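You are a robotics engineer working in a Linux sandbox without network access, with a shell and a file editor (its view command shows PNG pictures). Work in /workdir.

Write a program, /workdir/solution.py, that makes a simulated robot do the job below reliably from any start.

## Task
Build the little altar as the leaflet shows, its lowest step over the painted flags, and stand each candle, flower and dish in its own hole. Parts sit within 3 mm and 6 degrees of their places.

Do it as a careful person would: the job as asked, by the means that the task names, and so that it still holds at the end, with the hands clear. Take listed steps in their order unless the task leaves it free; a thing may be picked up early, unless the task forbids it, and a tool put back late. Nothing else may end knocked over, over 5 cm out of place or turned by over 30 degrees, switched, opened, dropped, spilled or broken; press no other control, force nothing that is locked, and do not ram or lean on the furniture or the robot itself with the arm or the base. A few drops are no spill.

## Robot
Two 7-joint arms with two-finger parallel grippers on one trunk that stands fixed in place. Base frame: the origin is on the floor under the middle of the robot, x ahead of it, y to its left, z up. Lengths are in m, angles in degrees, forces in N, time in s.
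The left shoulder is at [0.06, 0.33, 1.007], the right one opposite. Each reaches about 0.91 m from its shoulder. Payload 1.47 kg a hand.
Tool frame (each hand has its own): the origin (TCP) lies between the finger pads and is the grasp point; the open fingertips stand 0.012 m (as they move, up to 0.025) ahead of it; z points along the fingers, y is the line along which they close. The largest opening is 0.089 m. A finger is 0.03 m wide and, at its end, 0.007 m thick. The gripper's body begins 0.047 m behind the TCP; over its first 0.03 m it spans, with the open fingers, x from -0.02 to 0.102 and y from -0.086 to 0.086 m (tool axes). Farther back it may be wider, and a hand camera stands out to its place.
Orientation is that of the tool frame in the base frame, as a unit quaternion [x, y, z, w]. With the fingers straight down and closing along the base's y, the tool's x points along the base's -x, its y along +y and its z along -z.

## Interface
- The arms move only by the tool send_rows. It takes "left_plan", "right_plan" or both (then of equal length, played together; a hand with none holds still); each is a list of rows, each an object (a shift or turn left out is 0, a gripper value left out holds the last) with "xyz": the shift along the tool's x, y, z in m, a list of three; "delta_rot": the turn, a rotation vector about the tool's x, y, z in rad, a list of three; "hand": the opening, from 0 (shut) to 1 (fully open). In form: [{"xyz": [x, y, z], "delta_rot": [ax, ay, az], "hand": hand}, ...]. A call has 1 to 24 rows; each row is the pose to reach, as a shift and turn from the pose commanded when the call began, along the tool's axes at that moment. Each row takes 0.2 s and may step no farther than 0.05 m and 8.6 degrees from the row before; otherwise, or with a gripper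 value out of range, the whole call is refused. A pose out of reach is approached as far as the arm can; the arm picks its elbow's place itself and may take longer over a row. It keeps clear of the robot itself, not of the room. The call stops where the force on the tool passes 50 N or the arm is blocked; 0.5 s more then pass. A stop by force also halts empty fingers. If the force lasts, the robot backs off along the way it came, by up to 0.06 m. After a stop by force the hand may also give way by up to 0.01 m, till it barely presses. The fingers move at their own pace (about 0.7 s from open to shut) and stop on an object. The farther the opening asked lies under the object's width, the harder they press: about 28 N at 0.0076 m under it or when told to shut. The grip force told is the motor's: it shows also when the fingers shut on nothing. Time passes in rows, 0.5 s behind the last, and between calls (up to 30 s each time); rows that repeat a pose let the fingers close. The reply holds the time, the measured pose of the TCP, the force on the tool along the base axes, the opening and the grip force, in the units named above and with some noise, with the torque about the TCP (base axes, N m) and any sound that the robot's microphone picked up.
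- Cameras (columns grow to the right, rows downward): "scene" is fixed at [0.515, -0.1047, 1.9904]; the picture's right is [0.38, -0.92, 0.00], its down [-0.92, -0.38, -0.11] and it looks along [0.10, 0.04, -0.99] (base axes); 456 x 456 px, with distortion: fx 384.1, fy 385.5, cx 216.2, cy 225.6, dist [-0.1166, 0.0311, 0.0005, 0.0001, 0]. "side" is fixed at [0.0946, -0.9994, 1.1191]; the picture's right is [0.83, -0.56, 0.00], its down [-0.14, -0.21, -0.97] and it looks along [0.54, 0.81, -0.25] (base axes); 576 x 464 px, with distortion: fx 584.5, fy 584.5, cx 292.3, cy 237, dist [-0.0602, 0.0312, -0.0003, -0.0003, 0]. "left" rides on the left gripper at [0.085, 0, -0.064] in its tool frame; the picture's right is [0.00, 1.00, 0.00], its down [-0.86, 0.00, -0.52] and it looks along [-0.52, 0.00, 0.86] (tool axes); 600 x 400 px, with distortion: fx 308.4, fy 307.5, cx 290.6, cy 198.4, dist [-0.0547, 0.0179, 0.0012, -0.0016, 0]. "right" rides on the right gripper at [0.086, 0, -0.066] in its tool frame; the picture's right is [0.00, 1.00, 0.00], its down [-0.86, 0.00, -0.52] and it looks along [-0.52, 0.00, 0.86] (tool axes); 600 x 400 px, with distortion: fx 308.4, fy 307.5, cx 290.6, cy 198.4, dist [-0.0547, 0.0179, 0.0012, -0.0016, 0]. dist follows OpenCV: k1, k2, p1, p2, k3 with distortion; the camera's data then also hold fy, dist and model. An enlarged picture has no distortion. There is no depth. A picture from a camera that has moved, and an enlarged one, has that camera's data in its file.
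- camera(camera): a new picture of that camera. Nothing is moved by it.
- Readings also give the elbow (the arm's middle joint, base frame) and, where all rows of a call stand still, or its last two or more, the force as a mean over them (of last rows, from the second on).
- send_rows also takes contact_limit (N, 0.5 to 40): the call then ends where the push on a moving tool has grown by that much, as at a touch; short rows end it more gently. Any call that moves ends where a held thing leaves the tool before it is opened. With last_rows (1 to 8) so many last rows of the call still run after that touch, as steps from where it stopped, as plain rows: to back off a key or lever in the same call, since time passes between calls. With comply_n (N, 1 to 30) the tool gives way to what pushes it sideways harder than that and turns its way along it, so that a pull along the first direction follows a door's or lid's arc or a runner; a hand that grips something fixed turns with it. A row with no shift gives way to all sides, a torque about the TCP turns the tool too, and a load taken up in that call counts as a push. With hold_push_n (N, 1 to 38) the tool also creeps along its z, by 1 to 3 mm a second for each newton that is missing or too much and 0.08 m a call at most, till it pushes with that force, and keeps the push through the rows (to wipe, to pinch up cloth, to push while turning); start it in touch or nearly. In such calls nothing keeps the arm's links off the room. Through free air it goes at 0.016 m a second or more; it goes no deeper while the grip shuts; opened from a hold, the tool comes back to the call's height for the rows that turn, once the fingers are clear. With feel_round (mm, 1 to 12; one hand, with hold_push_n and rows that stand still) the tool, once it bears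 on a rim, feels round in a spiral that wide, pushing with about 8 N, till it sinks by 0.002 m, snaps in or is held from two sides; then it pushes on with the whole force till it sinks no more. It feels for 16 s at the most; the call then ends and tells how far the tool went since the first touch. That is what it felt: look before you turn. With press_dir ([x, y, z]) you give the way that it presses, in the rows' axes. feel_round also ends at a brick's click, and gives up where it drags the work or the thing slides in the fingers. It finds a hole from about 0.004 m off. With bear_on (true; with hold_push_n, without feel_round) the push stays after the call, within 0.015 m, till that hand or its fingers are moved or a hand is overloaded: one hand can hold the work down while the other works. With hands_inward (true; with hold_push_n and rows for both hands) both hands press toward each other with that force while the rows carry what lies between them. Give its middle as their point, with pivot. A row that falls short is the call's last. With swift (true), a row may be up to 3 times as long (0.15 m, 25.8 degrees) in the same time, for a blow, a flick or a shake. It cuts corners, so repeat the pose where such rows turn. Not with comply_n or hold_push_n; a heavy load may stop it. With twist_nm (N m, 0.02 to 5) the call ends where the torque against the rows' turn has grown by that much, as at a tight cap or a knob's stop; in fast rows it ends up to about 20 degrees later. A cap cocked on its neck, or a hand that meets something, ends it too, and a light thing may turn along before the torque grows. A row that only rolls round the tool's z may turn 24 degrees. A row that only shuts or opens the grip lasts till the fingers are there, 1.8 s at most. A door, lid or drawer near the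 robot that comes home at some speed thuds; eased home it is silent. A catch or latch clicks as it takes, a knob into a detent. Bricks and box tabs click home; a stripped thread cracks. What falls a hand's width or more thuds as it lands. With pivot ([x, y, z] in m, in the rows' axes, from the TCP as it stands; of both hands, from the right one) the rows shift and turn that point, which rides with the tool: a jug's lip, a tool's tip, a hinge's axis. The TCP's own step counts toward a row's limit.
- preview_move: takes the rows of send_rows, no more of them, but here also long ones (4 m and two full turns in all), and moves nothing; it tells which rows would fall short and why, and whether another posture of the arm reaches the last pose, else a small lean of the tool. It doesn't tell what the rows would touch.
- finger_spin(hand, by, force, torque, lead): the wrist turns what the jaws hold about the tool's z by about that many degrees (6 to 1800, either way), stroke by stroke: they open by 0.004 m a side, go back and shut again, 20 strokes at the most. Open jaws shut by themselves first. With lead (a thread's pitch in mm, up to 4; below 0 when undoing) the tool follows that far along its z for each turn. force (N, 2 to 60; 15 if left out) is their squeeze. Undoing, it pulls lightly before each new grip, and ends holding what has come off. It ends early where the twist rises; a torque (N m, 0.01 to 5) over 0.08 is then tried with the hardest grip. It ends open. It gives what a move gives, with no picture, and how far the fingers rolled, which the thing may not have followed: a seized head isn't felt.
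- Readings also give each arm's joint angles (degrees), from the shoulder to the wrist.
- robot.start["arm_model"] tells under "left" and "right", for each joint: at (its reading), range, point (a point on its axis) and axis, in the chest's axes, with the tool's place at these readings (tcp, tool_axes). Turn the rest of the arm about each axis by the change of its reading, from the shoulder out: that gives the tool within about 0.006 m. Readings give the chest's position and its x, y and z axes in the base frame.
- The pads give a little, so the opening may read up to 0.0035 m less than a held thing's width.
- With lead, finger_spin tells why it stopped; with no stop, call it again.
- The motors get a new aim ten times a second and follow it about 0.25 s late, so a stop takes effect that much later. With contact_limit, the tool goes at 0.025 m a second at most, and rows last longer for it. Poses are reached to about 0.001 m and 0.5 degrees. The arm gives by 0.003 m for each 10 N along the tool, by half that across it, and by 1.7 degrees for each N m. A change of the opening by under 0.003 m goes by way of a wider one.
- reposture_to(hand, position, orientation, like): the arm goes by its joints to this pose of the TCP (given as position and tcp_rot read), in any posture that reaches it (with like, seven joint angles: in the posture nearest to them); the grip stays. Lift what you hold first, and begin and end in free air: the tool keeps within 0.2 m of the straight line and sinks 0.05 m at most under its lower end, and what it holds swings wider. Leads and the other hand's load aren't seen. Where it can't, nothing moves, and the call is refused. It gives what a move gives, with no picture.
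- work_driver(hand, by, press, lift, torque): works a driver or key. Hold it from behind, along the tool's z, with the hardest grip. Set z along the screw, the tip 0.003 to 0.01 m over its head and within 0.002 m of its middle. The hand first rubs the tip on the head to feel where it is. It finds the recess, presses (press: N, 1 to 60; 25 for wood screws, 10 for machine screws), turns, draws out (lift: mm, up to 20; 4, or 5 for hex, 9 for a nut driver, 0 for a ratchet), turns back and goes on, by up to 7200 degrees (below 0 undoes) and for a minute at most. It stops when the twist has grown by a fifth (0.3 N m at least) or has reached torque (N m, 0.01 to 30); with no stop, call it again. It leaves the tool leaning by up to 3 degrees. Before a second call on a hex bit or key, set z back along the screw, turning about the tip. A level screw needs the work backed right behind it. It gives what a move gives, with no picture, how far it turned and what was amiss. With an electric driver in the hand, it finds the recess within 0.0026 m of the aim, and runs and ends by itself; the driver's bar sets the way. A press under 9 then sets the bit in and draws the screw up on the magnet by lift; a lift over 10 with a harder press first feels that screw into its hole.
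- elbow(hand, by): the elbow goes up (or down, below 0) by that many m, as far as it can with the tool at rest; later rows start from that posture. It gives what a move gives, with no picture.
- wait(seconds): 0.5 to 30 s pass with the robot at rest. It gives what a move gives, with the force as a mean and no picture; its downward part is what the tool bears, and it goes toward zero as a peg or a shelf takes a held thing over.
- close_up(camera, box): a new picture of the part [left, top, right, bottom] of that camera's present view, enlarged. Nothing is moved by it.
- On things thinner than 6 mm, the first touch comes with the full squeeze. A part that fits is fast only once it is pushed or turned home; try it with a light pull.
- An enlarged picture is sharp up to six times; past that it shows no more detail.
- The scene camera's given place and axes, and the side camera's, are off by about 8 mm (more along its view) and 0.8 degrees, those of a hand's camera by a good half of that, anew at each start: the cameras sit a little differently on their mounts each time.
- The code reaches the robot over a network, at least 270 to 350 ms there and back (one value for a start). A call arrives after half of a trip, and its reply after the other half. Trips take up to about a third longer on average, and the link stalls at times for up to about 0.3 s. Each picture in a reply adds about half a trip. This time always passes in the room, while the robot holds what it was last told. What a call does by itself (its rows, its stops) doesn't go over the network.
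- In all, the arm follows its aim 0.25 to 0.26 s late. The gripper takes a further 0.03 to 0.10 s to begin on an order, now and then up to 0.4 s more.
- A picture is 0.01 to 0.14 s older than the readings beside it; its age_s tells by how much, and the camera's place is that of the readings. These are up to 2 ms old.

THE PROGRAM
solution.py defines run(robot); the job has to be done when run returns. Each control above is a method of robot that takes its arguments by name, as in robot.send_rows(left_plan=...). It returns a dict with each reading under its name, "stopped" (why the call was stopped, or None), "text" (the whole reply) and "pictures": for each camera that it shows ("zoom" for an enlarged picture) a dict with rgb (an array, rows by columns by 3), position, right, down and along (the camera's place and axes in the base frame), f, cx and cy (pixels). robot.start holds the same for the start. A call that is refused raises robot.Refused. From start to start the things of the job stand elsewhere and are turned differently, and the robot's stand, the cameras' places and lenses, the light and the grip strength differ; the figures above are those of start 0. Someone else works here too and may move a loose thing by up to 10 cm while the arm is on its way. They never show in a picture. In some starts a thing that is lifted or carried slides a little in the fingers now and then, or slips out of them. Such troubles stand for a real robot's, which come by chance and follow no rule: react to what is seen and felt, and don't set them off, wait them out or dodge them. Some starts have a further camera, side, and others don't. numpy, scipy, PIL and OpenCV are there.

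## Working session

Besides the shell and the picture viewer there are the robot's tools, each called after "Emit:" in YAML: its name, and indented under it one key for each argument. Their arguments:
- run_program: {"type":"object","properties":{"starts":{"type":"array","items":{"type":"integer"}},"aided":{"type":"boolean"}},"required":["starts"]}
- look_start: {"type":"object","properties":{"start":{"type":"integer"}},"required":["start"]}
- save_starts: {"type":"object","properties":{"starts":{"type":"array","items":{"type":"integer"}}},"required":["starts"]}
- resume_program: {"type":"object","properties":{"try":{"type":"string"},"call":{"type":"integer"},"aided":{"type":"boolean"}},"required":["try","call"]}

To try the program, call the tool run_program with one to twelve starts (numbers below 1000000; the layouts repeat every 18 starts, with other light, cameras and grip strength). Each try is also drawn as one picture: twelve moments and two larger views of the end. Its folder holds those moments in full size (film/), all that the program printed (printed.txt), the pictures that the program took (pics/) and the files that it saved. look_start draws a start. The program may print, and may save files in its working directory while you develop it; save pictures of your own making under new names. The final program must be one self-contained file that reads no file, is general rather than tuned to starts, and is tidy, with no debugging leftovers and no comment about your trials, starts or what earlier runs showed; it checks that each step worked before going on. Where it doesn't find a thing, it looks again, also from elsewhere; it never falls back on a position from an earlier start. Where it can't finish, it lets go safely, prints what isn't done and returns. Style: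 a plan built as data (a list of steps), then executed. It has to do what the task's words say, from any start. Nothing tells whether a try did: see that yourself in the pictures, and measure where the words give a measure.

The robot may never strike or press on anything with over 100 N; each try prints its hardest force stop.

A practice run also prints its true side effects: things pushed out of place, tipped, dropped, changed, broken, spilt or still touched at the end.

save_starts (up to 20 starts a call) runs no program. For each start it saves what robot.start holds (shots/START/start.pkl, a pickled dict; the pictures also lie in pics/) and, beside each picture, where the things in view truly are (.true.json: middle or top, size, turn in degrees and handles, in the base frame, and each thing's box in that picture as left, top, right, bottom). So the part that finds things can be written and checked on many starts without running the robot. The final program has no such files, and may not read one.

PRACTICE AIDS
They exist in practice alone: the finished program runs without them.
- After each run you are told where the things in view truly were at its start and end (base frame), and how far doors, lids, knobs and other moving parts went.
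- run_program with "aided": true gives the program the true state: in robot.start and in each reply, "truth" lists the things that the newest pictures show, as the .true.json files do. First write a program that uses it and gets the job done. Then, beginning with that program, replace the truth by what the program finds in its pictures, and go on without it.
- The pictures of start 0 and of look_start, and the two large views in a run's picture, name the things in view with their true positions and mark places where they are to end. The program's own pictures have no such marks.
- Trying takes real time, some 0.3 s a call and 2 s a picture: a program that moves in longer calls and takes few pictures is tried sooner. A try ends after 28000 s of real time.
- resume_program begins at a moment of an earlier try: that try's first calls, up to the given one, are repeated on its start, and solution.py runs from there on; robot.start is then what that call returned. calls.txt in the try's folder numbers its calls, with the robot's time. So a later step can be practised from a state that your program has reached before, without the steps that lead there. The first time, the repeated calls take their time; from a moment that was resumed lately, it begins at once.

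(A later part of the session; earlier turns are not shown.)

```bash
cd /workdir && cat src/h_sight.py src/e_arms.py
```

```text
# ---------------------------------------------------------------- keeping track of the parts

# The kit, in the order in which it is looked for: colour, kind, number, height as laid out (mm).
KIT = [("brown", "base", 1, 0), ("purple", "purple step", 1, 12), ("pink", "pink step", 1, 12),
       ("orange", "orange step", 1, 12), ("wood", "side", 2, 20), ("yellow", "marigold", 2, 16),
       ("green", "arch", 1, 0), ("green", "cross", 1, 16), ("blue", "candle", 2, 16), ("cream", "bowl", 2, 6),
       ("red", "pot", 1, 6), ("wood", "post", 2, 16), ("white", "candle", 2, 16)]

# The least support for a part that is where it was expected, for one found elsewhere, and for no doubt left.
SEEN, FOUND, SURE = 0.26, 0.44, 0.62

# How the parts lie that have fallen over.
FALLEN = {"side": [about("x", 90), about("x", -90)], "arch": [about("y", 94.5)], "cross": [about("y", 94)],
          "marigold": [about("y", 82)], "post": [about("y", 90)], "candle": [about("y", 93.3)],
          "bowl": [about("y", 48)], "pot": [about("y", 48)]}


def spread(part, shift):
    """How far a resting part may be from where it is thought to be."""
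    if part.fallen:
        return doubt(shift, 5)
    if "step" in part.kind:
        return doubt(shift, [1, 5, 3], part.pose[:3, :3])
    return doubt(shift, [0.005, 0.005, 3] if part.kind == "base" else [0.03, 0.03, 6])


def grip_spread(part, tool):
    """How far a held part may be from where it is thought to be: flat pads leave it three ways to move."""
    bulging = part.kind in ("marigold", "bowl", "pot")
    across, roll = 0.5 if bulging else 0.04, 1.0 if bulging or "step" in part.kind else 0.04
    lever = np.eye(6)
    lever[:3, 3:] = np.cross(part.pose[:3, 3] - tool[:3, 3], np.eye(3))
    return lever @ doubt([2, across, 2], [roll, 2, roll if part.kind in ROUND else 0.04], tool[:3, :3]) @ lever.T


class Sight(World):
    """Finds the parts and measures them again before they are touched."""

    def tour(self):
        """Pictures of the whole table: from the scene camera, and from both hands in turn."""
        above = [self.shoot(["scene"], patch(WORKSPACE + [0, y, 0], 0.215))[0] for y in (0.3, -0.03, -0.36)]
        rounds = []
        for hand, y in (("right", -0.27), ("left", 0.17)):
            if not self.busy(hand):
                rounds.append(self.look_round(hand, WORKSPACE + [0.1 * self.whim(), y + 0.2 * self.whim(), 0.02], 5))
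                self.go_home(hand)
        return above, [view for views in itertools.zip_longest(*rounds) for view in views if view]

    def survey(self):
        """Finds the whole kit, how the cameras sit and where the table is free."""
        for hand in HANDS:
            self.arms.reposture(hand, HOME[hand])
        above, close = self.tour()
        self.learn_table_colour(above + close)
        found, missing = [], []
        for colour, kind, _, height in KIT[:4]:
            rests, finds = resting(kind, TABLE_HEIGHT + height * MM, sunk=True), []
            for view in above + close[:4]:
                if view in above or not any(find.support > FOUND for find in finds):
                    finds += search(Part(colour, kind), [view], rests, found, doubt([9, 9, 3], [0.01, 0.01, 5]),
                                    WORKSPACE, 0.7, count=2)
            if not any(find.support > FOUND for find in finds):
                raise Trouble(f"no {kind} is in sight")
            found.append(max(finds, key=lambda find: find.support))
            note(kind, round(found[-1].support, 2), found[-1].pose[:3, 3])  # DEV
        for _ in range(2):
            calibrate(above + close, found, lambda part: spread(part, 30))
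        for colour, kind, number, height in KIT[4:]:
            rests = resting(kind, found[0].pose[2, 3] + height * MM, sunk=True)
            for _ in range(number):
                for scouts, count in ((4, 3), (len(close), 8)):
                    finds = search(Part(colour, kind), close, rests, found, doubt([6, 6, 4], [0.03, 0.03, 6]),
                                   WORKSPACE, 0.7, scouts, count)
                    note(colour, kind, [(round(find.support, 2), find.pose[:3, 3].round(3)) for find in finds[:2]])  # DEV
                    if finds and finds[0].support > FOUND:
                        found.append(finds[0])
                        break
                else:
                    missing.append(finds[0] if finds else Part(colour, kind, pose(None, WORKSPACE)))
        bodies = [Body([part], spread(part, 8)) for part in found]
        fit(above + close, bodies, found, 3 * MM, list(self.cameras.values()))
        note("survey", [(p.kind[:4], round(p.support, 2)) for p in found])  # DEV
        self.base, self.parts, self.lost = found[0], found, missing
        self.table = Table(self.base.pose[2, 3], above + close, found + missing)
        self.face_flags(close)

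    def learn_table_colour(self, views):
        spots = np.stack(np.mgrid[-34:38, -120:110, :1], -1).reshape(-1, 3) * 5 * MM + WORKSPACE
        for camera in self.cameras.values():
            colours = []
            for view in (view for view in views if view.camera is camera):
                pixels = view.project(spots)[0]
                colours.append(sample(view.rgb, pixels)[view.contains(pixels) & ~view.hidden(spots, [])])
            camera.table_colour = commonest(np.vstack(colours))

    def face_flags(self, views):
        """Turns the base's frame so that its -x is toward the face with the painted flags."""
        painted = {}
        for side in (-1, 1):
            face = apply(self.base.pose, np.stack(np.mgrid[:1, -120:121:2, 6:18:2], -1).reshape(-1, 3) * MM
                         + [side * 0.105, 0, 0])
            for view in views:
                if unit(view.pose[:3, 3] - face.mean(0)) @ self.base.pose[:3, 0] * side > 0.15:
                    pixels = view.project(face)[0]
                    shown = view.contains(pixels) & ~view.hidden(face, self.others(self.base))
                    logs = np.log(sample(view.rgb, pixels)[shown] / view.camera.table_colour + 0.1)
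                    painted.setdefault(side, []).extend(np.ptp(logs, axis=1) > 0.35)
        share = {side: np.mean(painted[side]) if len(painted.get(side, ())) > 100 else 0.08 for side in (-1, 1)}
        note("flags", share)  # DEV
        if share[1] > share[-1]:
            self.base.pose = self.base.pose @ pose(about("z", 180))

    def measured(self, part, views):
        """A copy of a resting part, fitted to the views where it is thought to be."""
        trial = replace(part)
        covariance = doubt([4, 4, 1], 0.01) + spread(part, 0.1) / 4
        fit(views, [Body([trial], covariance)], self.others(part), 6 * MM)
        note("refit", part.kind, round(trial.support, 2), change(trial.pose, part.pose))  # DEV
        return trial

    def refit(self, part, views):
        """Measures a loose part where it is thought to be; tells whether it is there."""
        trial = self.measured(part, views)
        if trial.support > SEEN:
            part.pose, part.support = trial.pose, trial.support
        return trial.support > SEEN

    def stays(self, part, hand):
        """Whether a hand's camera shows a part still where it was measured."""
        trial = self.measured(part, self.shoot([hand], part.cloud))
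        return trial.support > SEEN / 2 and alike(part, trial.pose, part.pose, 5 * MM)

    def altar_body(self, parts, shift=4, degrees=2):
        return Body(parts, doubt([shift, shift, 0.7], [0.01, 0.01, degrees]), self.altar)

    def refit_altar(self, views, reach=8 * MM):
        """Measures the altar where it is thought to be; tells whether it is there."""
        body, before = self.altar_body(self.altar[:6]), [part.pose for part in self.altar]
        found = fit(views, [body], self.parts, reach)
        note("altar", round(support(found), 2), change(body.pose, body.prior))  # DEV
        if support(found) < SEEN:
            for part, T in zip(self.altar, before):
                part.pose = T
        return support(found) >= SEEN

    def rests(self, part):
        """The ways in which a part may have come to rest, in groups of one height and lean; likeliest first."""
        if part in self.altar:
            yield resting(part.kind, part.pose[2, 3], sunk=True)
            return
        laid_out = next(height for _, kind, _, height in KIT if kind == part.kind)
        yield resting(part.kind, self.table.height + laid_out * MM, sunk=True)
        for height in [0, 19] + [slot.place[2] + 8 for slot in self.mounted if "step" in slot.kind]:
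            for lean in FALLEN.get(part.kind, []):
                yield resting(part.kind, self.table.height + height * MM, lean)
            if height != laid_out:
                yield resting(part.kind, self.table.height + height * MM, sunk=True)

    def settled(self, part, views):
        """A part as it is found close to its last pose, where it may have sunk or be stuck askew."""
        extent = np.abs(part.shape.corners).max(0)
        steps = [5 * MM / max(extent[2], reach) for reach in extent[1::-1]]
        leans = [part.pose @ pose(turn(np.r_[np.multiply(steps, counts), 0]))
                 for counts in itertools.product(range(-2, 3), repeat=2)]
        shifts = np.stack(np.mgrid[-8:9:2, -8:9:2, -30:15:2], -1).reshape(-1, 3) * MM
        trial = replace(part, sunk=not part.fallen, shaded=False)
        trial.pose = lock_on(views, trial, leans, shifts, self.parts)
        fit(views, [Body([trial], doubt(4, 4))], self.parts, 6 * MM)
        note("settled", round(trial.support, 2), change(trial.pose, part.pose))  # DEV
        return replace(trial, support=0) if any(overlap(trial, other) for other in self.parts) else trial

    def seek(self, part):
        """A part as it is found anew, first near its last place and then all over the table."""
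        free = [hand for hand in HANDS if not self.busy(hand)]
        for hand in free:
            self.go_home(hand)
        known = self.others(*self.altar) if part in self.altar else self.parts
        best = replace(part, support=0)
        for wide in (False, True):
            if wide:
                near, (above, close) = WORKSPACE, self.tour()
                views = close + above
            else:
                near = np.r_[part.middle[:2], (part.middle[2] + self.table.height) / 2]
                views = self.look_round(max(free, key=lambda hand: SIGN[hand] * near[1]), near, 4, 0.17)
                if part not in self.altar:
                    best = self.settled(part, views)
            keep("seek", views, known)  # DEV
            for rests in self.rests(part):
                if best.support > 0.75:
                    break
                model = Part(part.colour, part.kind, rests[0], sunk=tilt(rests[0]) < 30)
                turns = doubt([6, 6, 5], 5) if "step" in part.kind else spread(model, [6, 6, 5])
                finds = search(model, views, rests, known, turns, near, 0.7 if wide else 0.22,
                               count=3 if model.fallen else 6)
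                finds = [find for find in finds if not (find.fallen and self.table.takes_up(find.cloud))]
                note("seek", part, round(tilt(rests[0])), rests[0][2, 3].round(3), [(round(c.support, 2), c.middle.round(3)) for c in finds[:2]])  # DEV
                best = max([best] + finds, key=lambda find: find.support)
            if best.support > (FOUND if wide else SURE):
                return best
        raise Trouble(f"the {part} isn't to be seen")

    def find_lost(self):
        while self.lost:
            self.parts.append(replace(self.seek(self.lost[0]), strayed=True))
            del self.lost[0]

    def find_altar(self):
        """Finds the altar anew by its lowest step or, before that is on, by its base."""
        mark = next((part for part in self.altar if part.kind == "purple step"), self.base)
        found = nearest_alike(mark.kind, self.seek(mark).pose, mark.pose)
        self.altar_body([mark]).move(difference(found, mark.pose) * [1, 1, 0, 0, 0, 1])

    def carriers(self, part):
        """The mounted parts that tell best where a part's seat is."""
        also = {"pink step": ("purple step", "orange step"), "arch": ("orange step", "pink step")}
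        kinds = (CARRIER[part.kind], *also.get(part.kind, ()))
        return [other for other in self.altar if other.kind in kinds and other is not part]

    def gauge(self, slot, cameras, sag=0.0):
        """Measures the held part, which may hang lower by sag, and its seat side by side; tells if that is there."""
        held, seat = self.held, self.seat(slot)
        part, others = held.part, self.others(held.part)
        views = self.shoot(cameras, np.vstack([part.cloud, apply(seat, part.shape.cloud), patch(seat[:3, 3], 0.035)]))
        tool, believed = self.arms.tool(held.hand), part.pose
        covariance = grip_spread(part, tool)
        shifts = grid(tool[:3, 0], tool[:3, 2], 0.018 + sag / 2, 1.5 * MM) - sag / 2 * UP
        swings = [tool @ pose(about("y", degrees)) @ held.in_hand for degrees in range(-30, 31, 3)]
        guessed = [lock_on(views, part, swings[first:first + 7], shifts, others) for first in (0, 7, 14)]
        scored = []
        for T in [believed] + guessed:
            trial = replace(part, pose=T)
            score = evidence(fit(views, [Body([trial], covariance)], others, 4 * MM))
            scored.append((score + 12, believed) if T is believed else (score, trial.pose))
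            note("  trial", round(trial.support, 2), round(score), change(trial.pose, believed))  # DEV
        part.pose = max(scored, key=lambda entry: entry[0])[1]
        mounts = [view.slacken(*slack) for view, slack in zip(views, ((0.5, 0.15), (1.5, 0.3)))]
        bodies = [Body([part], covariance), self.altar_body(self.carriers(part))]
        found = fit(views, bodies, self.parts, 5 * MM, mounts)
        carried = support([contour for contour in found if contour.part is not part])
        note("gauge", round(part.support, 2), change(part.pose, believed), round(carried, 2), change(bodies[1].pose, bodies[1].prior))  # DEV
        keep("gauge", views, self.parts)  # DEV
        if part.support > SEEN:
            held.in_hand = inverse(tool) @ part.pose
        self.follow()
        return carried > SEEN

    def sits(self, part, slot, views):
        """Whether the views show a part well within its slot's tolerance."""
        trial = replace(part, pose=nearest_alike(part.kind, self.seat(slot), part.pose), shaded=True)
        views = [copy.copy(view) for view in views]
        mounts = [view.slacken(1.0, 0.2) for view in views]
        bodies = [Body([trial], doubt([1.5, 1.5, 3], 2)), self.altar_body(self.carriers(part), 2, 1)]
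        fit(views, bodies, self.others(part) + [trial], 5 * MM, mounts)
        error = difference(trial.pose, nearest_alike(part.kind, self.seat(slot), trial.pose))
        note("misfit", round(trial.support, 2), change(trial.pose, nearest_alike(part.kind, self.seat(slot), trial.pose)), part)  # DEV
        keep("misfit", views, self.others(part) + [trial])  # DEV
        return trial.support > SURE and np.linalg.norm(error[:3]) < 2.7 * MM and np.linalg.norm(error[3:]) < 5 * DEG


# ---------------------------------------------------------------- the arms

SIGN = {"left": 1, "right": -1}
OTHER = {"left": "right", "right": "left"}
FULL_OPENING = 0.089
UPPER_ARM, FOREARM, WRIST_OFFSET, WRIST_TO_TOOL = 0.2977, 0.3512, 0.076, 0.2468
DOWN = np.diag([1.0, -1.0, -1.0])      # fingers down, the hand's camera on the far side


class Trouble(Exception):
    """Something didn't go as expected; the step may be tried again."""


def shoulder(hand):
    return np.array([0.06, 0.33 * SIGN[hand], 1.007])


def tool_axes(yaw, lean):
    """The tool's axes with its camera toward yaw and its fingers leaning that way by lean."""
    return about("z", yaw) @ about("y", -lean) @ DOWN


def wrap(degrees):
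    return (degrees + 180) % 360 - 180


class Posture:
    """The arm's elbow-up posture for a tool pose: joint angles, elbow, wrist and the reach to spare."""

    def __init__(self, hand, T):
        z, root = T[:3, 2], shoulder(hand)
        flange = T[:3, 3] - WRIST_TO_TOOL * z
        forearm = flange - root
        for _ in range(4):
            out = unit(forearm - (forearm @ z) * z)
            self.wrist = flange - WRIST_OFFSET * out
            line = self.wrist - root
            ahead, span = unit(line * [1, 1, 0]), np.linalg.norm(line)
            cosine = (UPPER_ARM ** 2 + span ** 2 - FOREARM ** 2) / (2 * UPPER_ARM * span)
            rise = np.arcsin(line[2] / span) + np.arccos(np.clip(cosine, -1, 1))
            self.elbow = root + UPPER_ARM * (np.cos(rise) * ahead + np.sin(rise) * UP)
            slope = np.arcsin(unit(self.wrist - self.elbow)[2]) - 12.75 * DEG
            forearm = np.cos(slope) * ahead + np.sin(slope) * UP
        self.spare = UPPER_ARM + FOREARM - span
        left, hinge, mirror = np.cross(UP, ahead), unit(np.cross(forearm, z)), -SIGN[hand]
        self.joints = np.array([
            mirror * np.arctan2(ahead[1], ahead[0]), 79.84 * DEG - rise, 0, 10.16 * DEG + rise - slope,
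            mirror * np.arctan2(np.cross(left, hinge) @ forearm, left @ hinge), np.arccos(forearm @ z),
            mirror * np.arctan2(np.cross(out, T[:3, 0]) @ z, out @ T[:3, 0])]) / DEG

    @property
    def strain(self):
        """How awkward the posture is; infinite where the arm shouldn't go."""
        twist, bend, roll = np.abs(self.joints[4:])
        if self.spare < 6 * MM or twist > 80 or not 12 < bend < 150 or roll > 160:
            return np.inf
        stretch = max(0, 3 - self.spare / (10 * MM))
        return stretch + (max(0, 35 - bend) / 12) ** 2 + (twist / 50) ** 2 + (roll / 140) ** 2


def within_reach(hand, T):
    """The pose, leant outward if the arm can't reach it otherwise."""
    axis = unit(np.cross(T[:3, 3] - shoulder(hand), UP))
    for _ in range(4):
        short = 4 * MM - Posture(hand, T).spare
        if short <= 0:
            break
        T = moved(T, np.r_[0, 0, 0, axis * min(short / WRIST_TO_TOOL, 5 * DEG)])
    return T


def arm_balls(hand, T):
    """Balls (middle, radius) that cover the hand, the wrist and the forearm."""
    posture = Posture(hand, T)
    local = np.array([(0, 32, 0, 32), (0, -32, 0, 32), (0, 42, -60, 48), (0, -42, -60, 48), (80, 0, -72, 30),
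                      (0, 0, -125, 58), (0, 0, -190, 60), (0, 0, -255, 62)]) * MM
    links = [np.r_[posture.wrist + share * (posture.elbow - posture.wrist), 0.065] for share in (0, 0.25, 0.5)]
    return np.vstack([np.c_[apply(T, local[:, :3]), local[:, 3]], links])


def arms_apart(a, b):
    return (np.linalg.norm(a[:, None, :3] - b[:, :3], axis=2) - a[:, 3:] - b[:, 3]).min()


def between(hand, A, B, shift, degrees):
    """Poses from A to B in steps of at most that size; the wrist rolls the way that its joint allows."""
    ends = []
    for T in (A, B):
        axis = np.cross(-UP, T[:3, 2])
        lean = unit(axis) * np.arctan2(np.linalg.norm(axis), -T[2, 2])
        line = Posture(hand, T).wrist - shoulder(hand)
        bearing = np.arctan2(line[1], line[0]) / DEG
        yaw = bearing + wrap(heading(turn(-lean) @ T[:3, :3] @ DOWN) - bearing)
        ends.append(np.r_[T[:3, 3], lean, yaw])
    change = ends[1] - ends[0]
    angle = np.hypot(np.linalg.norm(change[3:6]) / DEG, change[6])
    count = max(1, int(np.ceil(max(np.linalg.norm(change[:3]) / shift, angle / degrees))))
    states = ends[0] + np.arange(1, count + 1)[:, None] / count * change
    return [pose(turn(s[3:6]) @ about("z", s[6]) @ DOWN, s[:3]) for s in states]


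class Arms:
    """The robot's controls, in base-frame poses."""

    def __init__(self, robot):
        self.robot, self.state = robot, dict(robot.start)
        self.aims = {hand: self.tool(hand) for hand in HANDS}      # where each arm has been told to be

    def call(self, control, **arguments):
        try:
            reply = getattr(self.robot, control)(**arguments)
        except self.robot.Refused as refusal:
            raise Trouble(f"{control} was refused: {refusal}") from refusal
        self.state.update(reply)
        return reply

    def tool(self, hand):
        return pose(Rotation.from_quat(self.state[hand + "_tcp_rot"]).as_matrix(), self.state[hand + "_position"])

    def opening(self, hand):
        return self.state[hand + "_grip_width"]

    def play(self, hand, poses, opening=None, **options):
        """Sends the poses as rows and tells why the robot stopped, if it did."""
        for first in range(0, len(poses), 24):
            rows = []
            for T in poses[first:first + 24]:
                step = inverse(self.aims[hand]) @ T
                rows.append({"xyz": step[:3, 3].tolist(), "delta_rot": turn_vector(step[:3, :3]).tolist()})
                if opening is not None:
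                    rows[-1]["hand"] = float(np.clip(opening / FULL_OPENING, 0, 1))
            reply = self.call("send_rows", **{hand + "_plan": rows}, **options)
            if reply["stopped"] or "out of reach" in reply["text"] or "hold_push_n" in options:
                self.aims[hand] = self.tool(hand)
                return reply["stopped"] or ("out of reach" if "out of reach" in reply["text"] else None)
            self.aims[hand] = T
        error = difference(self.tool(hand), T)
        self.aims[hand] = moved(T, error * (0.25 if np.linalg.norm(error[:2]) < 1.8 * MM else 0.8))
        return None

    def move(self, hand, way, shift=0.04, degrees=7.0, opening=None, **options):
        """Moves through the poses of way in rows of at most that size, and comes to rest."""
        poses, rows = [self.aims[hand]], []
        for T in way:
            poses += between(hand, poses[-1], T, shift, degrees)
        poses = poses[:1] + [within_reach(hand, T) for T in poses[1:]]
        for A, B in zip(poses, poses[1:]):
            rows += between(hand, A, B, 0.048, 8.0)
        return self.play(hand, rows + rows[-1:] * 2, opening, **options)

    def grip(self, hand, opening):
        self.play(hand, [self.aims[hand]] * 2, opening)
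        return self.opening(hand)

    def reposture(self, hand, T):
        reply = self.call("reposture_to", hand=hand, position=T[:3, 3].tolist(), like=Posture(hand, T).joints.tolist(),
                          orientation=Rotation.from_matrix(T[:3, :3]).as_quat().tolist())
        self.aims[hand] = self.tool(hand) if reply["stopped"] else T

    def twisted(self, hand, degrees=50):
        """Whether the arm has drifted that far from its elbow-up posture."""
        drift = np.abs(self.state[hand + "_joint angles"] - Posture(hand, self.tool(hand)).joints)
        return drift[2] > degrees or drift[4] > degrees + 20
```

```bash
cd /workdir && cat /tmp/q.py; cat runs/024_start167/calls.txt | sed -n 145,260p | cut -c1-160; ls runs/024_start167 runs/024_start167/pics | head -150
```

```text
import cv2,glob,os,sys,numpy as np
def P(d,i):
    f=sorted(glob.glob(f'/workdir/runs/{d}/pics/*_zoom.png'),key=lambda f:int(os.path.basename(f).split('_')[0]))[i-1]; im=cv2.resize(cv2.imread(f),(450,300),interpolation=cv2.INTER_AREA); cv2.putText(im,f'{d[9:]}:{i}',(5,22),0,.7,(0,255,255),2); return im
rows=[np.hstack([P(a.split(':')[0],int(i)) for i in a.split(':')[1].split(',')]) for a in sys.argv[1:]]
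cv2.imwrite('/workdir/v/a.png',np.vstack(rows))
145 325.1 s send_rows
146 328.2 s send_rows
147 329.6 s send_rows
148 332.1 s send_rows
149 334.0 s send_rows
150 337.4 s send_rows
151 338.7 s wait
152 339.1 s close_up
153 340.7 s send_rows
154 342.0 s wait
155 342.4 s close_up
156 346.8 s send_rows
157 348.1 s wait
158 348.4 s close_up
159 350.2 s send_rows
160 355.9 s send_rows
161 359.3 s send_rows
162 360.7 s send_rows
163 363.8 s send_rows
164 366.2 s send_rows
165 367.6 s wait
166 367.9 s close_up
167 373.7 s send_rows
168 374.9 s send_rows
169 376.3 s wait
170 376.6 s close_up
171 394.0 s send_rows
172 395.3 s wait
173 395.6 s close_up
174 397.3 s send_rows
175 398.6 s wait
176 398.9 s close_up
177 401.8 s send_rows
178 403.1 s wait
179 403.4 s close_up
180 405.3 s send_rows
181 407.9 s send_rows
182 412.4 s send_rows
183 414.3 s send_rows
184 417.7 s send_rows
185 423.5 s send_rows
186 424.8 s wait
187 425.1 s close_up
188 430.0 s send_rows
189 431.3 s wait
190 431.6 s close_up
191 434.6 s send_rows
192 435.9 s wait
193 436.2 s close_up
194 442.1 s send_rows
195 443.3 s send_rows
196 444.6 s wait
197 444.9 s close_up
198 462.6 s send_rows
199 463.8 s send_rows
200 465.2 s wait
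201 465.5 s close_up
202 467.4 s send_rows
203 468.7 s wait
204 469.1 s close_up
205 471.5 s send_rows
206 473.4 s send_rows
207 476.8 s send_rows
208 480.2 s send_rows
209 481.5 s wait
210 481.9 s close_up
211 484.8 s send_rows
212 486.2 s wait
213 486.5 s close_up
214 488.6 s send_rows
215 489.9 s wait
216 490.2 s close_up
217 495.9 s send_rows
218 497.2 s wait
219 497.6 s close_up
220 515.8 s send_rows
221 517.1 s send_rows
222 518.4 s wait
223 518.7 s close_up
224 520.4 s send_rows
225 521.8 s wait
226 522.2 s close_up
227 523.9 s send_rows
228 525.2 s wait
229 525.5 s close_up
230 527.3 s send_rows
231 528.7 s wait
232 529.0 s close_up
233 530.9 s send_rows
234 532.2 s wait
235 532.6 s close_up
236 534.2 s send_rows
237 535.6 s wait
238 535.9 s close_up
239 537.5 s send_rows
240 539.5 s send_rows
241 541.4 s send_rows
242 544.9 s send_rows
243 546.6 s reposture_to
244 552.4 s send_rows
245 553.7 s wait
246 554.0 s close_up
247 558.9 s send_rows
248 560.2 s wait
249 560.5 s close_up
250 563.5 s send_rows
251 564.9 s wait
252 565.2 s close_up
253 568.8 s send_rows
254 570.1 s wait
255 570.4 s close_up
256 586.3 s send_rows
257 588.6 s reposture_to
258 592.1 s send_rows
259 593.4 s wait
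260 593.7 s close_up
runs/024_start167:
calls.txt
film
film.png
pics
printed.txt
solution.py

runs/024_start167/pics:
000_left.json
000_left.png
000_right.json
000_right.png
000_scene.json
000_scene.png
000_side.json
000_side.png
005_zoom.json
005_zoom.png
007_zoom.json
007_zoom.png
009_zoom.json
009_zoom.png
015_zoom.json
015_zoom.png
019_zoom.json
019_zoom.png
023_zoom.json
023_zoom.png
026_zoom.json
026_zoom.png
031_zoom.json
031_zoom.png
039_zoom.json
039_zoom.png
043_zoom.json
043_zoom.png
047_zoom.json
047_zoom.png
051_zoom.json
051_zoom.png
055_zoom.json
055_zoom.png
062_zoom.json
062_zoom.png
065_zoom.json
065_zoom.png
069_zoom.json
069_zoom.png
079_zoom.json
079_zoom.png
082_zoom.json
082_zoom.png
086_zoom.json
086_zoom.png
089_zoom.json
089_zoom.png
095_zoom.json
095_zoom.png
099_zoom.json
099_zoom.png
102_zoom.json
102_zoom.png
112_zoom.json
112_zoom.png
113_zoom.json
113_zoom.png
120_zoom.json
120_zoom.png
121_zoom.json
121_zoom.png
124_zoom.json
124_zoom.png
127_zoom.json
127_zoom.png
131_zoom.json
131_zoom.png
144_zoom.json
144_zoom.png
147_zoom.json
147_zoom.png
150_zoom.json
150_zoom.png
163_zoom.json
163_zoom.png
166_zoom.json
166_zoom.png
169_zoom.json
169_zoom.png
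183_zoom.json
183_zoom.png
186_zoom.json
186_zoom.png
189_zoom.json
189_zoom.png
198_zoom.json
198_zoom.png
202_zoom.json
202_zoom.png
206_zoom.json
206_zoom.png
209_zoom.json
209_zoom.png
212_zoom.json
212_zoom.png
221_zoom.json
221_zoom.png
224_zoom.json
224_zoom.png
227_zoom.json
227_zoom.png
232_zoom.json
232_zoom.png
236_zoom.json
236_zoom.png
240_zoom.json
240_zoom.png
246_zoom.json
246_zoom.png
249_zoom.json
249_zoom.png
252_zoom.json
252_zoom.png
256_zoom.json
256_zoom.png
261_zoom.json
261_zoom.png
264_zoom.json
264_zoom.png
267_zoom.json
267_zoom.png
270_zoom.json
270_zoom.png
273_zoom.json
273_zoom.png
276_zoom.json
276_zoom.png
285_zoom.json
285_zoom.png
288_zoom.json
288_zoom.png
291_zoom.json
291_zoom.png
294_zoom.json
294_zoom.png
300_zoom.json
300_zoom.png
303_zoom.json
303_zoom.png
309_zoom.json
```

```bash
cd /workdir && python3 /tmp/q.py 024_start167:37,38,39 024_start167:40,41,42 024_start167:43,44,45 024_start167:46,47,48
```

```text
(no output)
```

View /workdir/v/a.png

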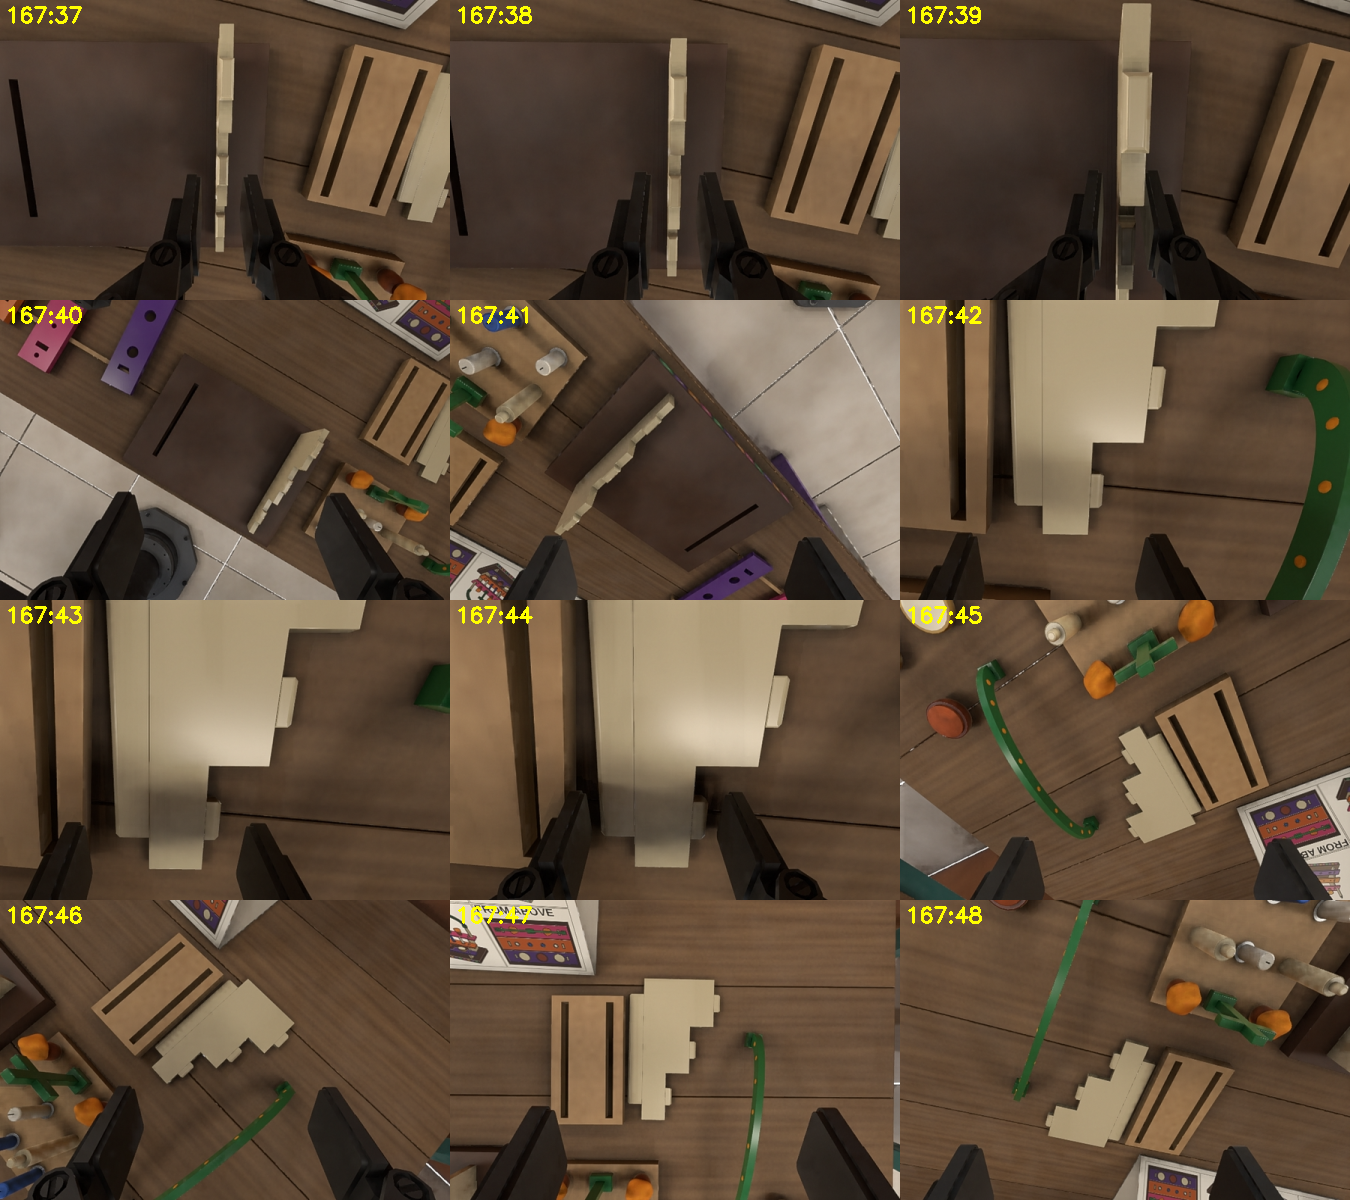

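```bash
cd /workdir && cat dev/drop2.py; echo ------; cat dev/env.py; echo ------; cat dev/hooks.py; echo -----; cat /tmp/t.py; echo ----; cat dev/ed.py; ls runs | tr '\n' ' '
```

```text
# ---- DEV: let one side go early in its carry
del PLAN[4:-1]
_travel = World.travel
def _dropping(self, hand, goal, opening=None):
    if 'drop' not in DEV:
        rng = np.random.default_rng(int(np.asarray(self.arms.robot.start['pictures']['scene']['rgb'], np.int64).sum()))
        DEV['drop'] = [rng.integers(2), rng.integers(0, 8)]
    if self.busy(hand) and self.held.part.kind == 'side' and DEV['drop'][0] == len(self.mounted):
        DEV['drop'][0] = None
        way = self.way(hand, goal, self.arms.opening(hand))[0]
        poses = [within_reach(hand, T) for A, B in zip([self.arms.aims[hand]] + way, way) for T in between(hand, A, B, 0.03, 7)]
        n = min(DEV['drop'][1], len(poses) - 2); rows = []
        for k, T in enumerate(poses[:n + 2]):
            step = inverse(self.arms.aims[hand]) @ T
            rows.append({"xyz": step[:3, 3].tolist(), "delta_rot": turn_vector(step[:3, :3]).tolist(), "hand": 0.14 if k >= n else 0})
        self.arms.call('send_rows', **{hand + '_plan': rows}); self.arms.aims[hand] = self.arms.tool(hand)
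        note('DROP', len(self.mounted), n, self.arms.tool(hand)[:3, 3])
        self.arms.grip(hand, 0); self.follow()
    return _travel(self, hand, goal, opening)
World.travel = _dropping
------
import glob
exec(open('dev/replay.py').read().split("def replay(")[0])
exec(compile(''.join(open(f).read() for f in sorted(glob.glob('src/[a-z]_*.py')))+open('dev/hooks.py').read(),'all','exec')); exec(open('dev/vis.py').read()); DEV['echo']=True
def kept(d):
    out=[]
    for tag,call,vs,ps in pickle.load(open(d+'/kept.pkl','rb')):
        out.append((tag,call,[View(v['pic'],Camera(mount=v['mount'],table_colour=v['colour']),[(gripper_solid(w),T) for w,(_,T) in zip(v['w'],v['grippers'])]) for v in vs],[Part(*p) for p in ps]))
    return out
def world(d,call):
    s=pickle.load(open(f'{d}/state_{call}.pkl','rb'))
    B=Builder(Replay(d)); B.table=Table.__new__(Table); B.table.__dict__.update(s['table'])
    B.parts=[Part(*p) for p in s['parts']]; B.lost=[Part(*p) for p in s['lost']]; B.base=B.parts[s['base']]
    B.mounted={Slot(*k):B.parts[i] for k,i in s['mounted']}; B.arms.aims=s['aims']; return B
------

# ---- DEV hooks
import pickle, time, os, glob, traceback
np.set_printoptions(precision=3, suppress=True, linewidth=200)
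DEV = dict(clock=0.0, calls=0, pics=0, out=None, t0=time.time())
def note(*a):
    line = '[%d p%d %.0fs c%.0f] ' % (DEV['calls'], DEV['pics'], DEV['clock'], time.process_time()) + ' '.join(str(x) for x in a).replace('np.float64', '').replace('np.float32', '')
    if DEV.get('echo'): print(line)
    else:
        with open('log.txt', 'a') as f: f.write(line + '\n')
def change(A, B):
    d = difference(A, B); return '(%.1f %.1f %.1f|%.1f %.1f %.1f)' % (*(d[:3] / MM), *(d[3:] / DEG))
def describe(h, T):
    P = Posture(h, T)
    return '<%.3f %.3f %.3f yaw%.0f lean%.0f sp%.0f q%s>' % (*T[:3, 3], np.degrees(np.arctan2(-T[0, 1], T[1, 1])) % 360 - 180, np.degrees(np.arcsin(T[2, 0])), P.spare / MM, P.joints[4:].round().astype(int))
def keep(tag, views, parts):
    if DEV.get('keep'): DEV['keep'](tag, views, parts)
class Recorder:
    def __init__(self, robot):
        self.robot, self.start, self.Refused = robot, robot.start, robot.Refused
        self.save = not DEV.get('echo')
        self.put(('start', {}, robot.start))
    def put(self, entry):
        if self.save:
            n, kw, r = entry
            if isinstance(r, dict) and n != 'start': r = dict(r, pictures={k: {a: b for a, b in p.items() if a != 'rgb'} for k, p in r.get('pictures', {}).items()})
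            with open('calls.pkl', 'ab') as f: pickle.dump((n, kw, r), f)
    def __getattr__(self, name):
        def call(**kw):
            try: r = getattr(self.robot, name)(**kw)
            except self.Refused as e:
                self.put((name, kw, str(e))); note('REFUSED', name, e); raise
            DEV['calls'] += 1; DEV['clock'] = r.get('clock', DEV['clock']); DEV['pics'] += bool(r.get('pictures'))
            self.put((name, kw, r))
            if r.get('stopped') and 'contact_limit' not in kw: note('STOP', r['stopped'])
            for l in r['text'].split('\n'):
                if 'sound' in l.lower() or 'out of reach' in l: note('TEXT', l[:200])
            return r
        return call
def recorded(robot): return Recorder(robot)
-----
exec(open('dev/env.py').read())
import time
def tryit(B,part,slot,swept=None):
    ob=B.obstacles(part); t=time.time(); B.lose=lambda p:None
    n=[(round(g.width/MM),round(g.cost+h[0][0],1)) for g in grasps(part) for hand in HANDS for h in [holds(hand,part.kind,part.pose,g,g.wide,ob,0.04)] if h]
    print('  picks',n[:8],'direct',plan_transfer(part,B.seat(slot),ob) is not None)
    def pick(part,target):
        for p in (plan_transfer(part,target(),ob),plan_transfer(replace(part,pose=target()),B.seat(slot),ob)):
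            if p: print('  PLAN',p.hand,round(p.cost,1),round(p.grasp.width/MM),describe(p.hand,p.pick),describe(p.hand,p.place))
    B.pick_up=pick; B.set_down=lambda T:None
    try: B.park(part,swept,None if swept is not None else B.seat(slot))
    except Trouble as e: print('  ',e)
    print('  %.0fs'%(time.time()-t))
def state(face,mid,h):
    B=world('runs/016_start132',46); sides=sorted([p for p in B.parts if p.kind=='side'],key=lambda p:-p.pose[1,3])
    R=about('z',h)@about('x',face); sides[0].pose=pose(R,np.array(mid)-R@SHAPES['side'].middle); sides[0].sunk=False
    sides[1].pose=B.seat(SLOTS[0]); B.mounted[SLOTS[0]]=sides[1]
    B.parts=[p for p in B.parts+B.lost if p.kind not in DISHES]; B.lost=[]
    B.altar_body([B.base]).move(difference(B.base_goal,B.base.pose)); return B,sides[0]
if __name__=='__main__':
  for face,mid,h in ((-90,[.901,-.082,.744],-122),(-90,[.8,-.182,.744],-8),(-90,[.812,-.19,.744],126),(-90,[.812,-.19,.744],-54),(90,[.81,-.17,.745],91)):
    B,part=state(face,mid,h); print(face,mid,h); tryit(B,part,SLOTS[1])
----
def sub(f,old,new):
    p='/workdir/src/'+f; s=open(p).read()
    assert s.count(old)==1,(f,s.count(old),old[:60])
    open(p,'w').write(s.replace(old,new))
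def cut(f,a,b,new):
    p='/workdir/src/'+f; s=open(p).read(); i=s.index(a); j=s.index(b,i+1) if b else len(s)
    open(p,'w').write(s[:i]+new+s[j:])
002_start0 003_start0 004_start0 005_start0 006_start0 007_start0 008_start0 009_start0 009_start12 009_start17 009_start2 009_start21 009_start33 009_start5 009_start52 009_start67 009_start9 010_start0 010_start21 010_start5 010_start52 011_start1 011_start10 011_start13 011_start2 011_start3 011_start4 011_start6 011_start7 011_start8 011_start9 012_start11 012_start14 012_start15 012_start16 012_start22 012_start27 012_start31 012_start41 012_start54 012_start7 013_start101 013_start102 013_start103 013_start104 013_start105 013_start106 013_start107 013_start108 013_start109 013_start110 013_start111 013_start112 014_start106 014_start113 014_start114 014_start115 014_start116 014_start117 014_start118 014_start119 014_start120 014_start121 014_start122 014_start123 015_start201 015_start202 015_start203 015_start204 015_start205 015_start206 015_start207 015_start208 015_start209 015_start210 015_start211 015_start212 016_start124 016_start125 016_start126 016_start127 016_start128 016_start129 016_start130 016_start131 016_start132 016_start133 016_start207 016_start211 017_start132 018_start132 019_start221 019_start222 019_start223 019_start224 019_start225 019_start226 019_start227 019_start228 019_start229 019_start230 020_start134 020_start135 020_start136 020_start137 020_start138 020_start139 020_start140 020_start141 020_start142 020_start143 020_start144 020_start145 021_start146 021_start147 021_start148 021_start149 021_start150 021_start151 021_start70004 021_start70005 021_start70006 021_start70007 021_start70008 021_start70009 022_start70006 023_start148 023_start150 023_start151 023_start152 023_start153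 023_start154 023_start155 023_start156 023_start157 023_start70005 023_start70006 023_start70008 024_start158 024_start159 024_start160 024_start161 024_start162 024_start163 024_start164 024_start165 024_start166 024_start167 024_start168 024_start169 
```

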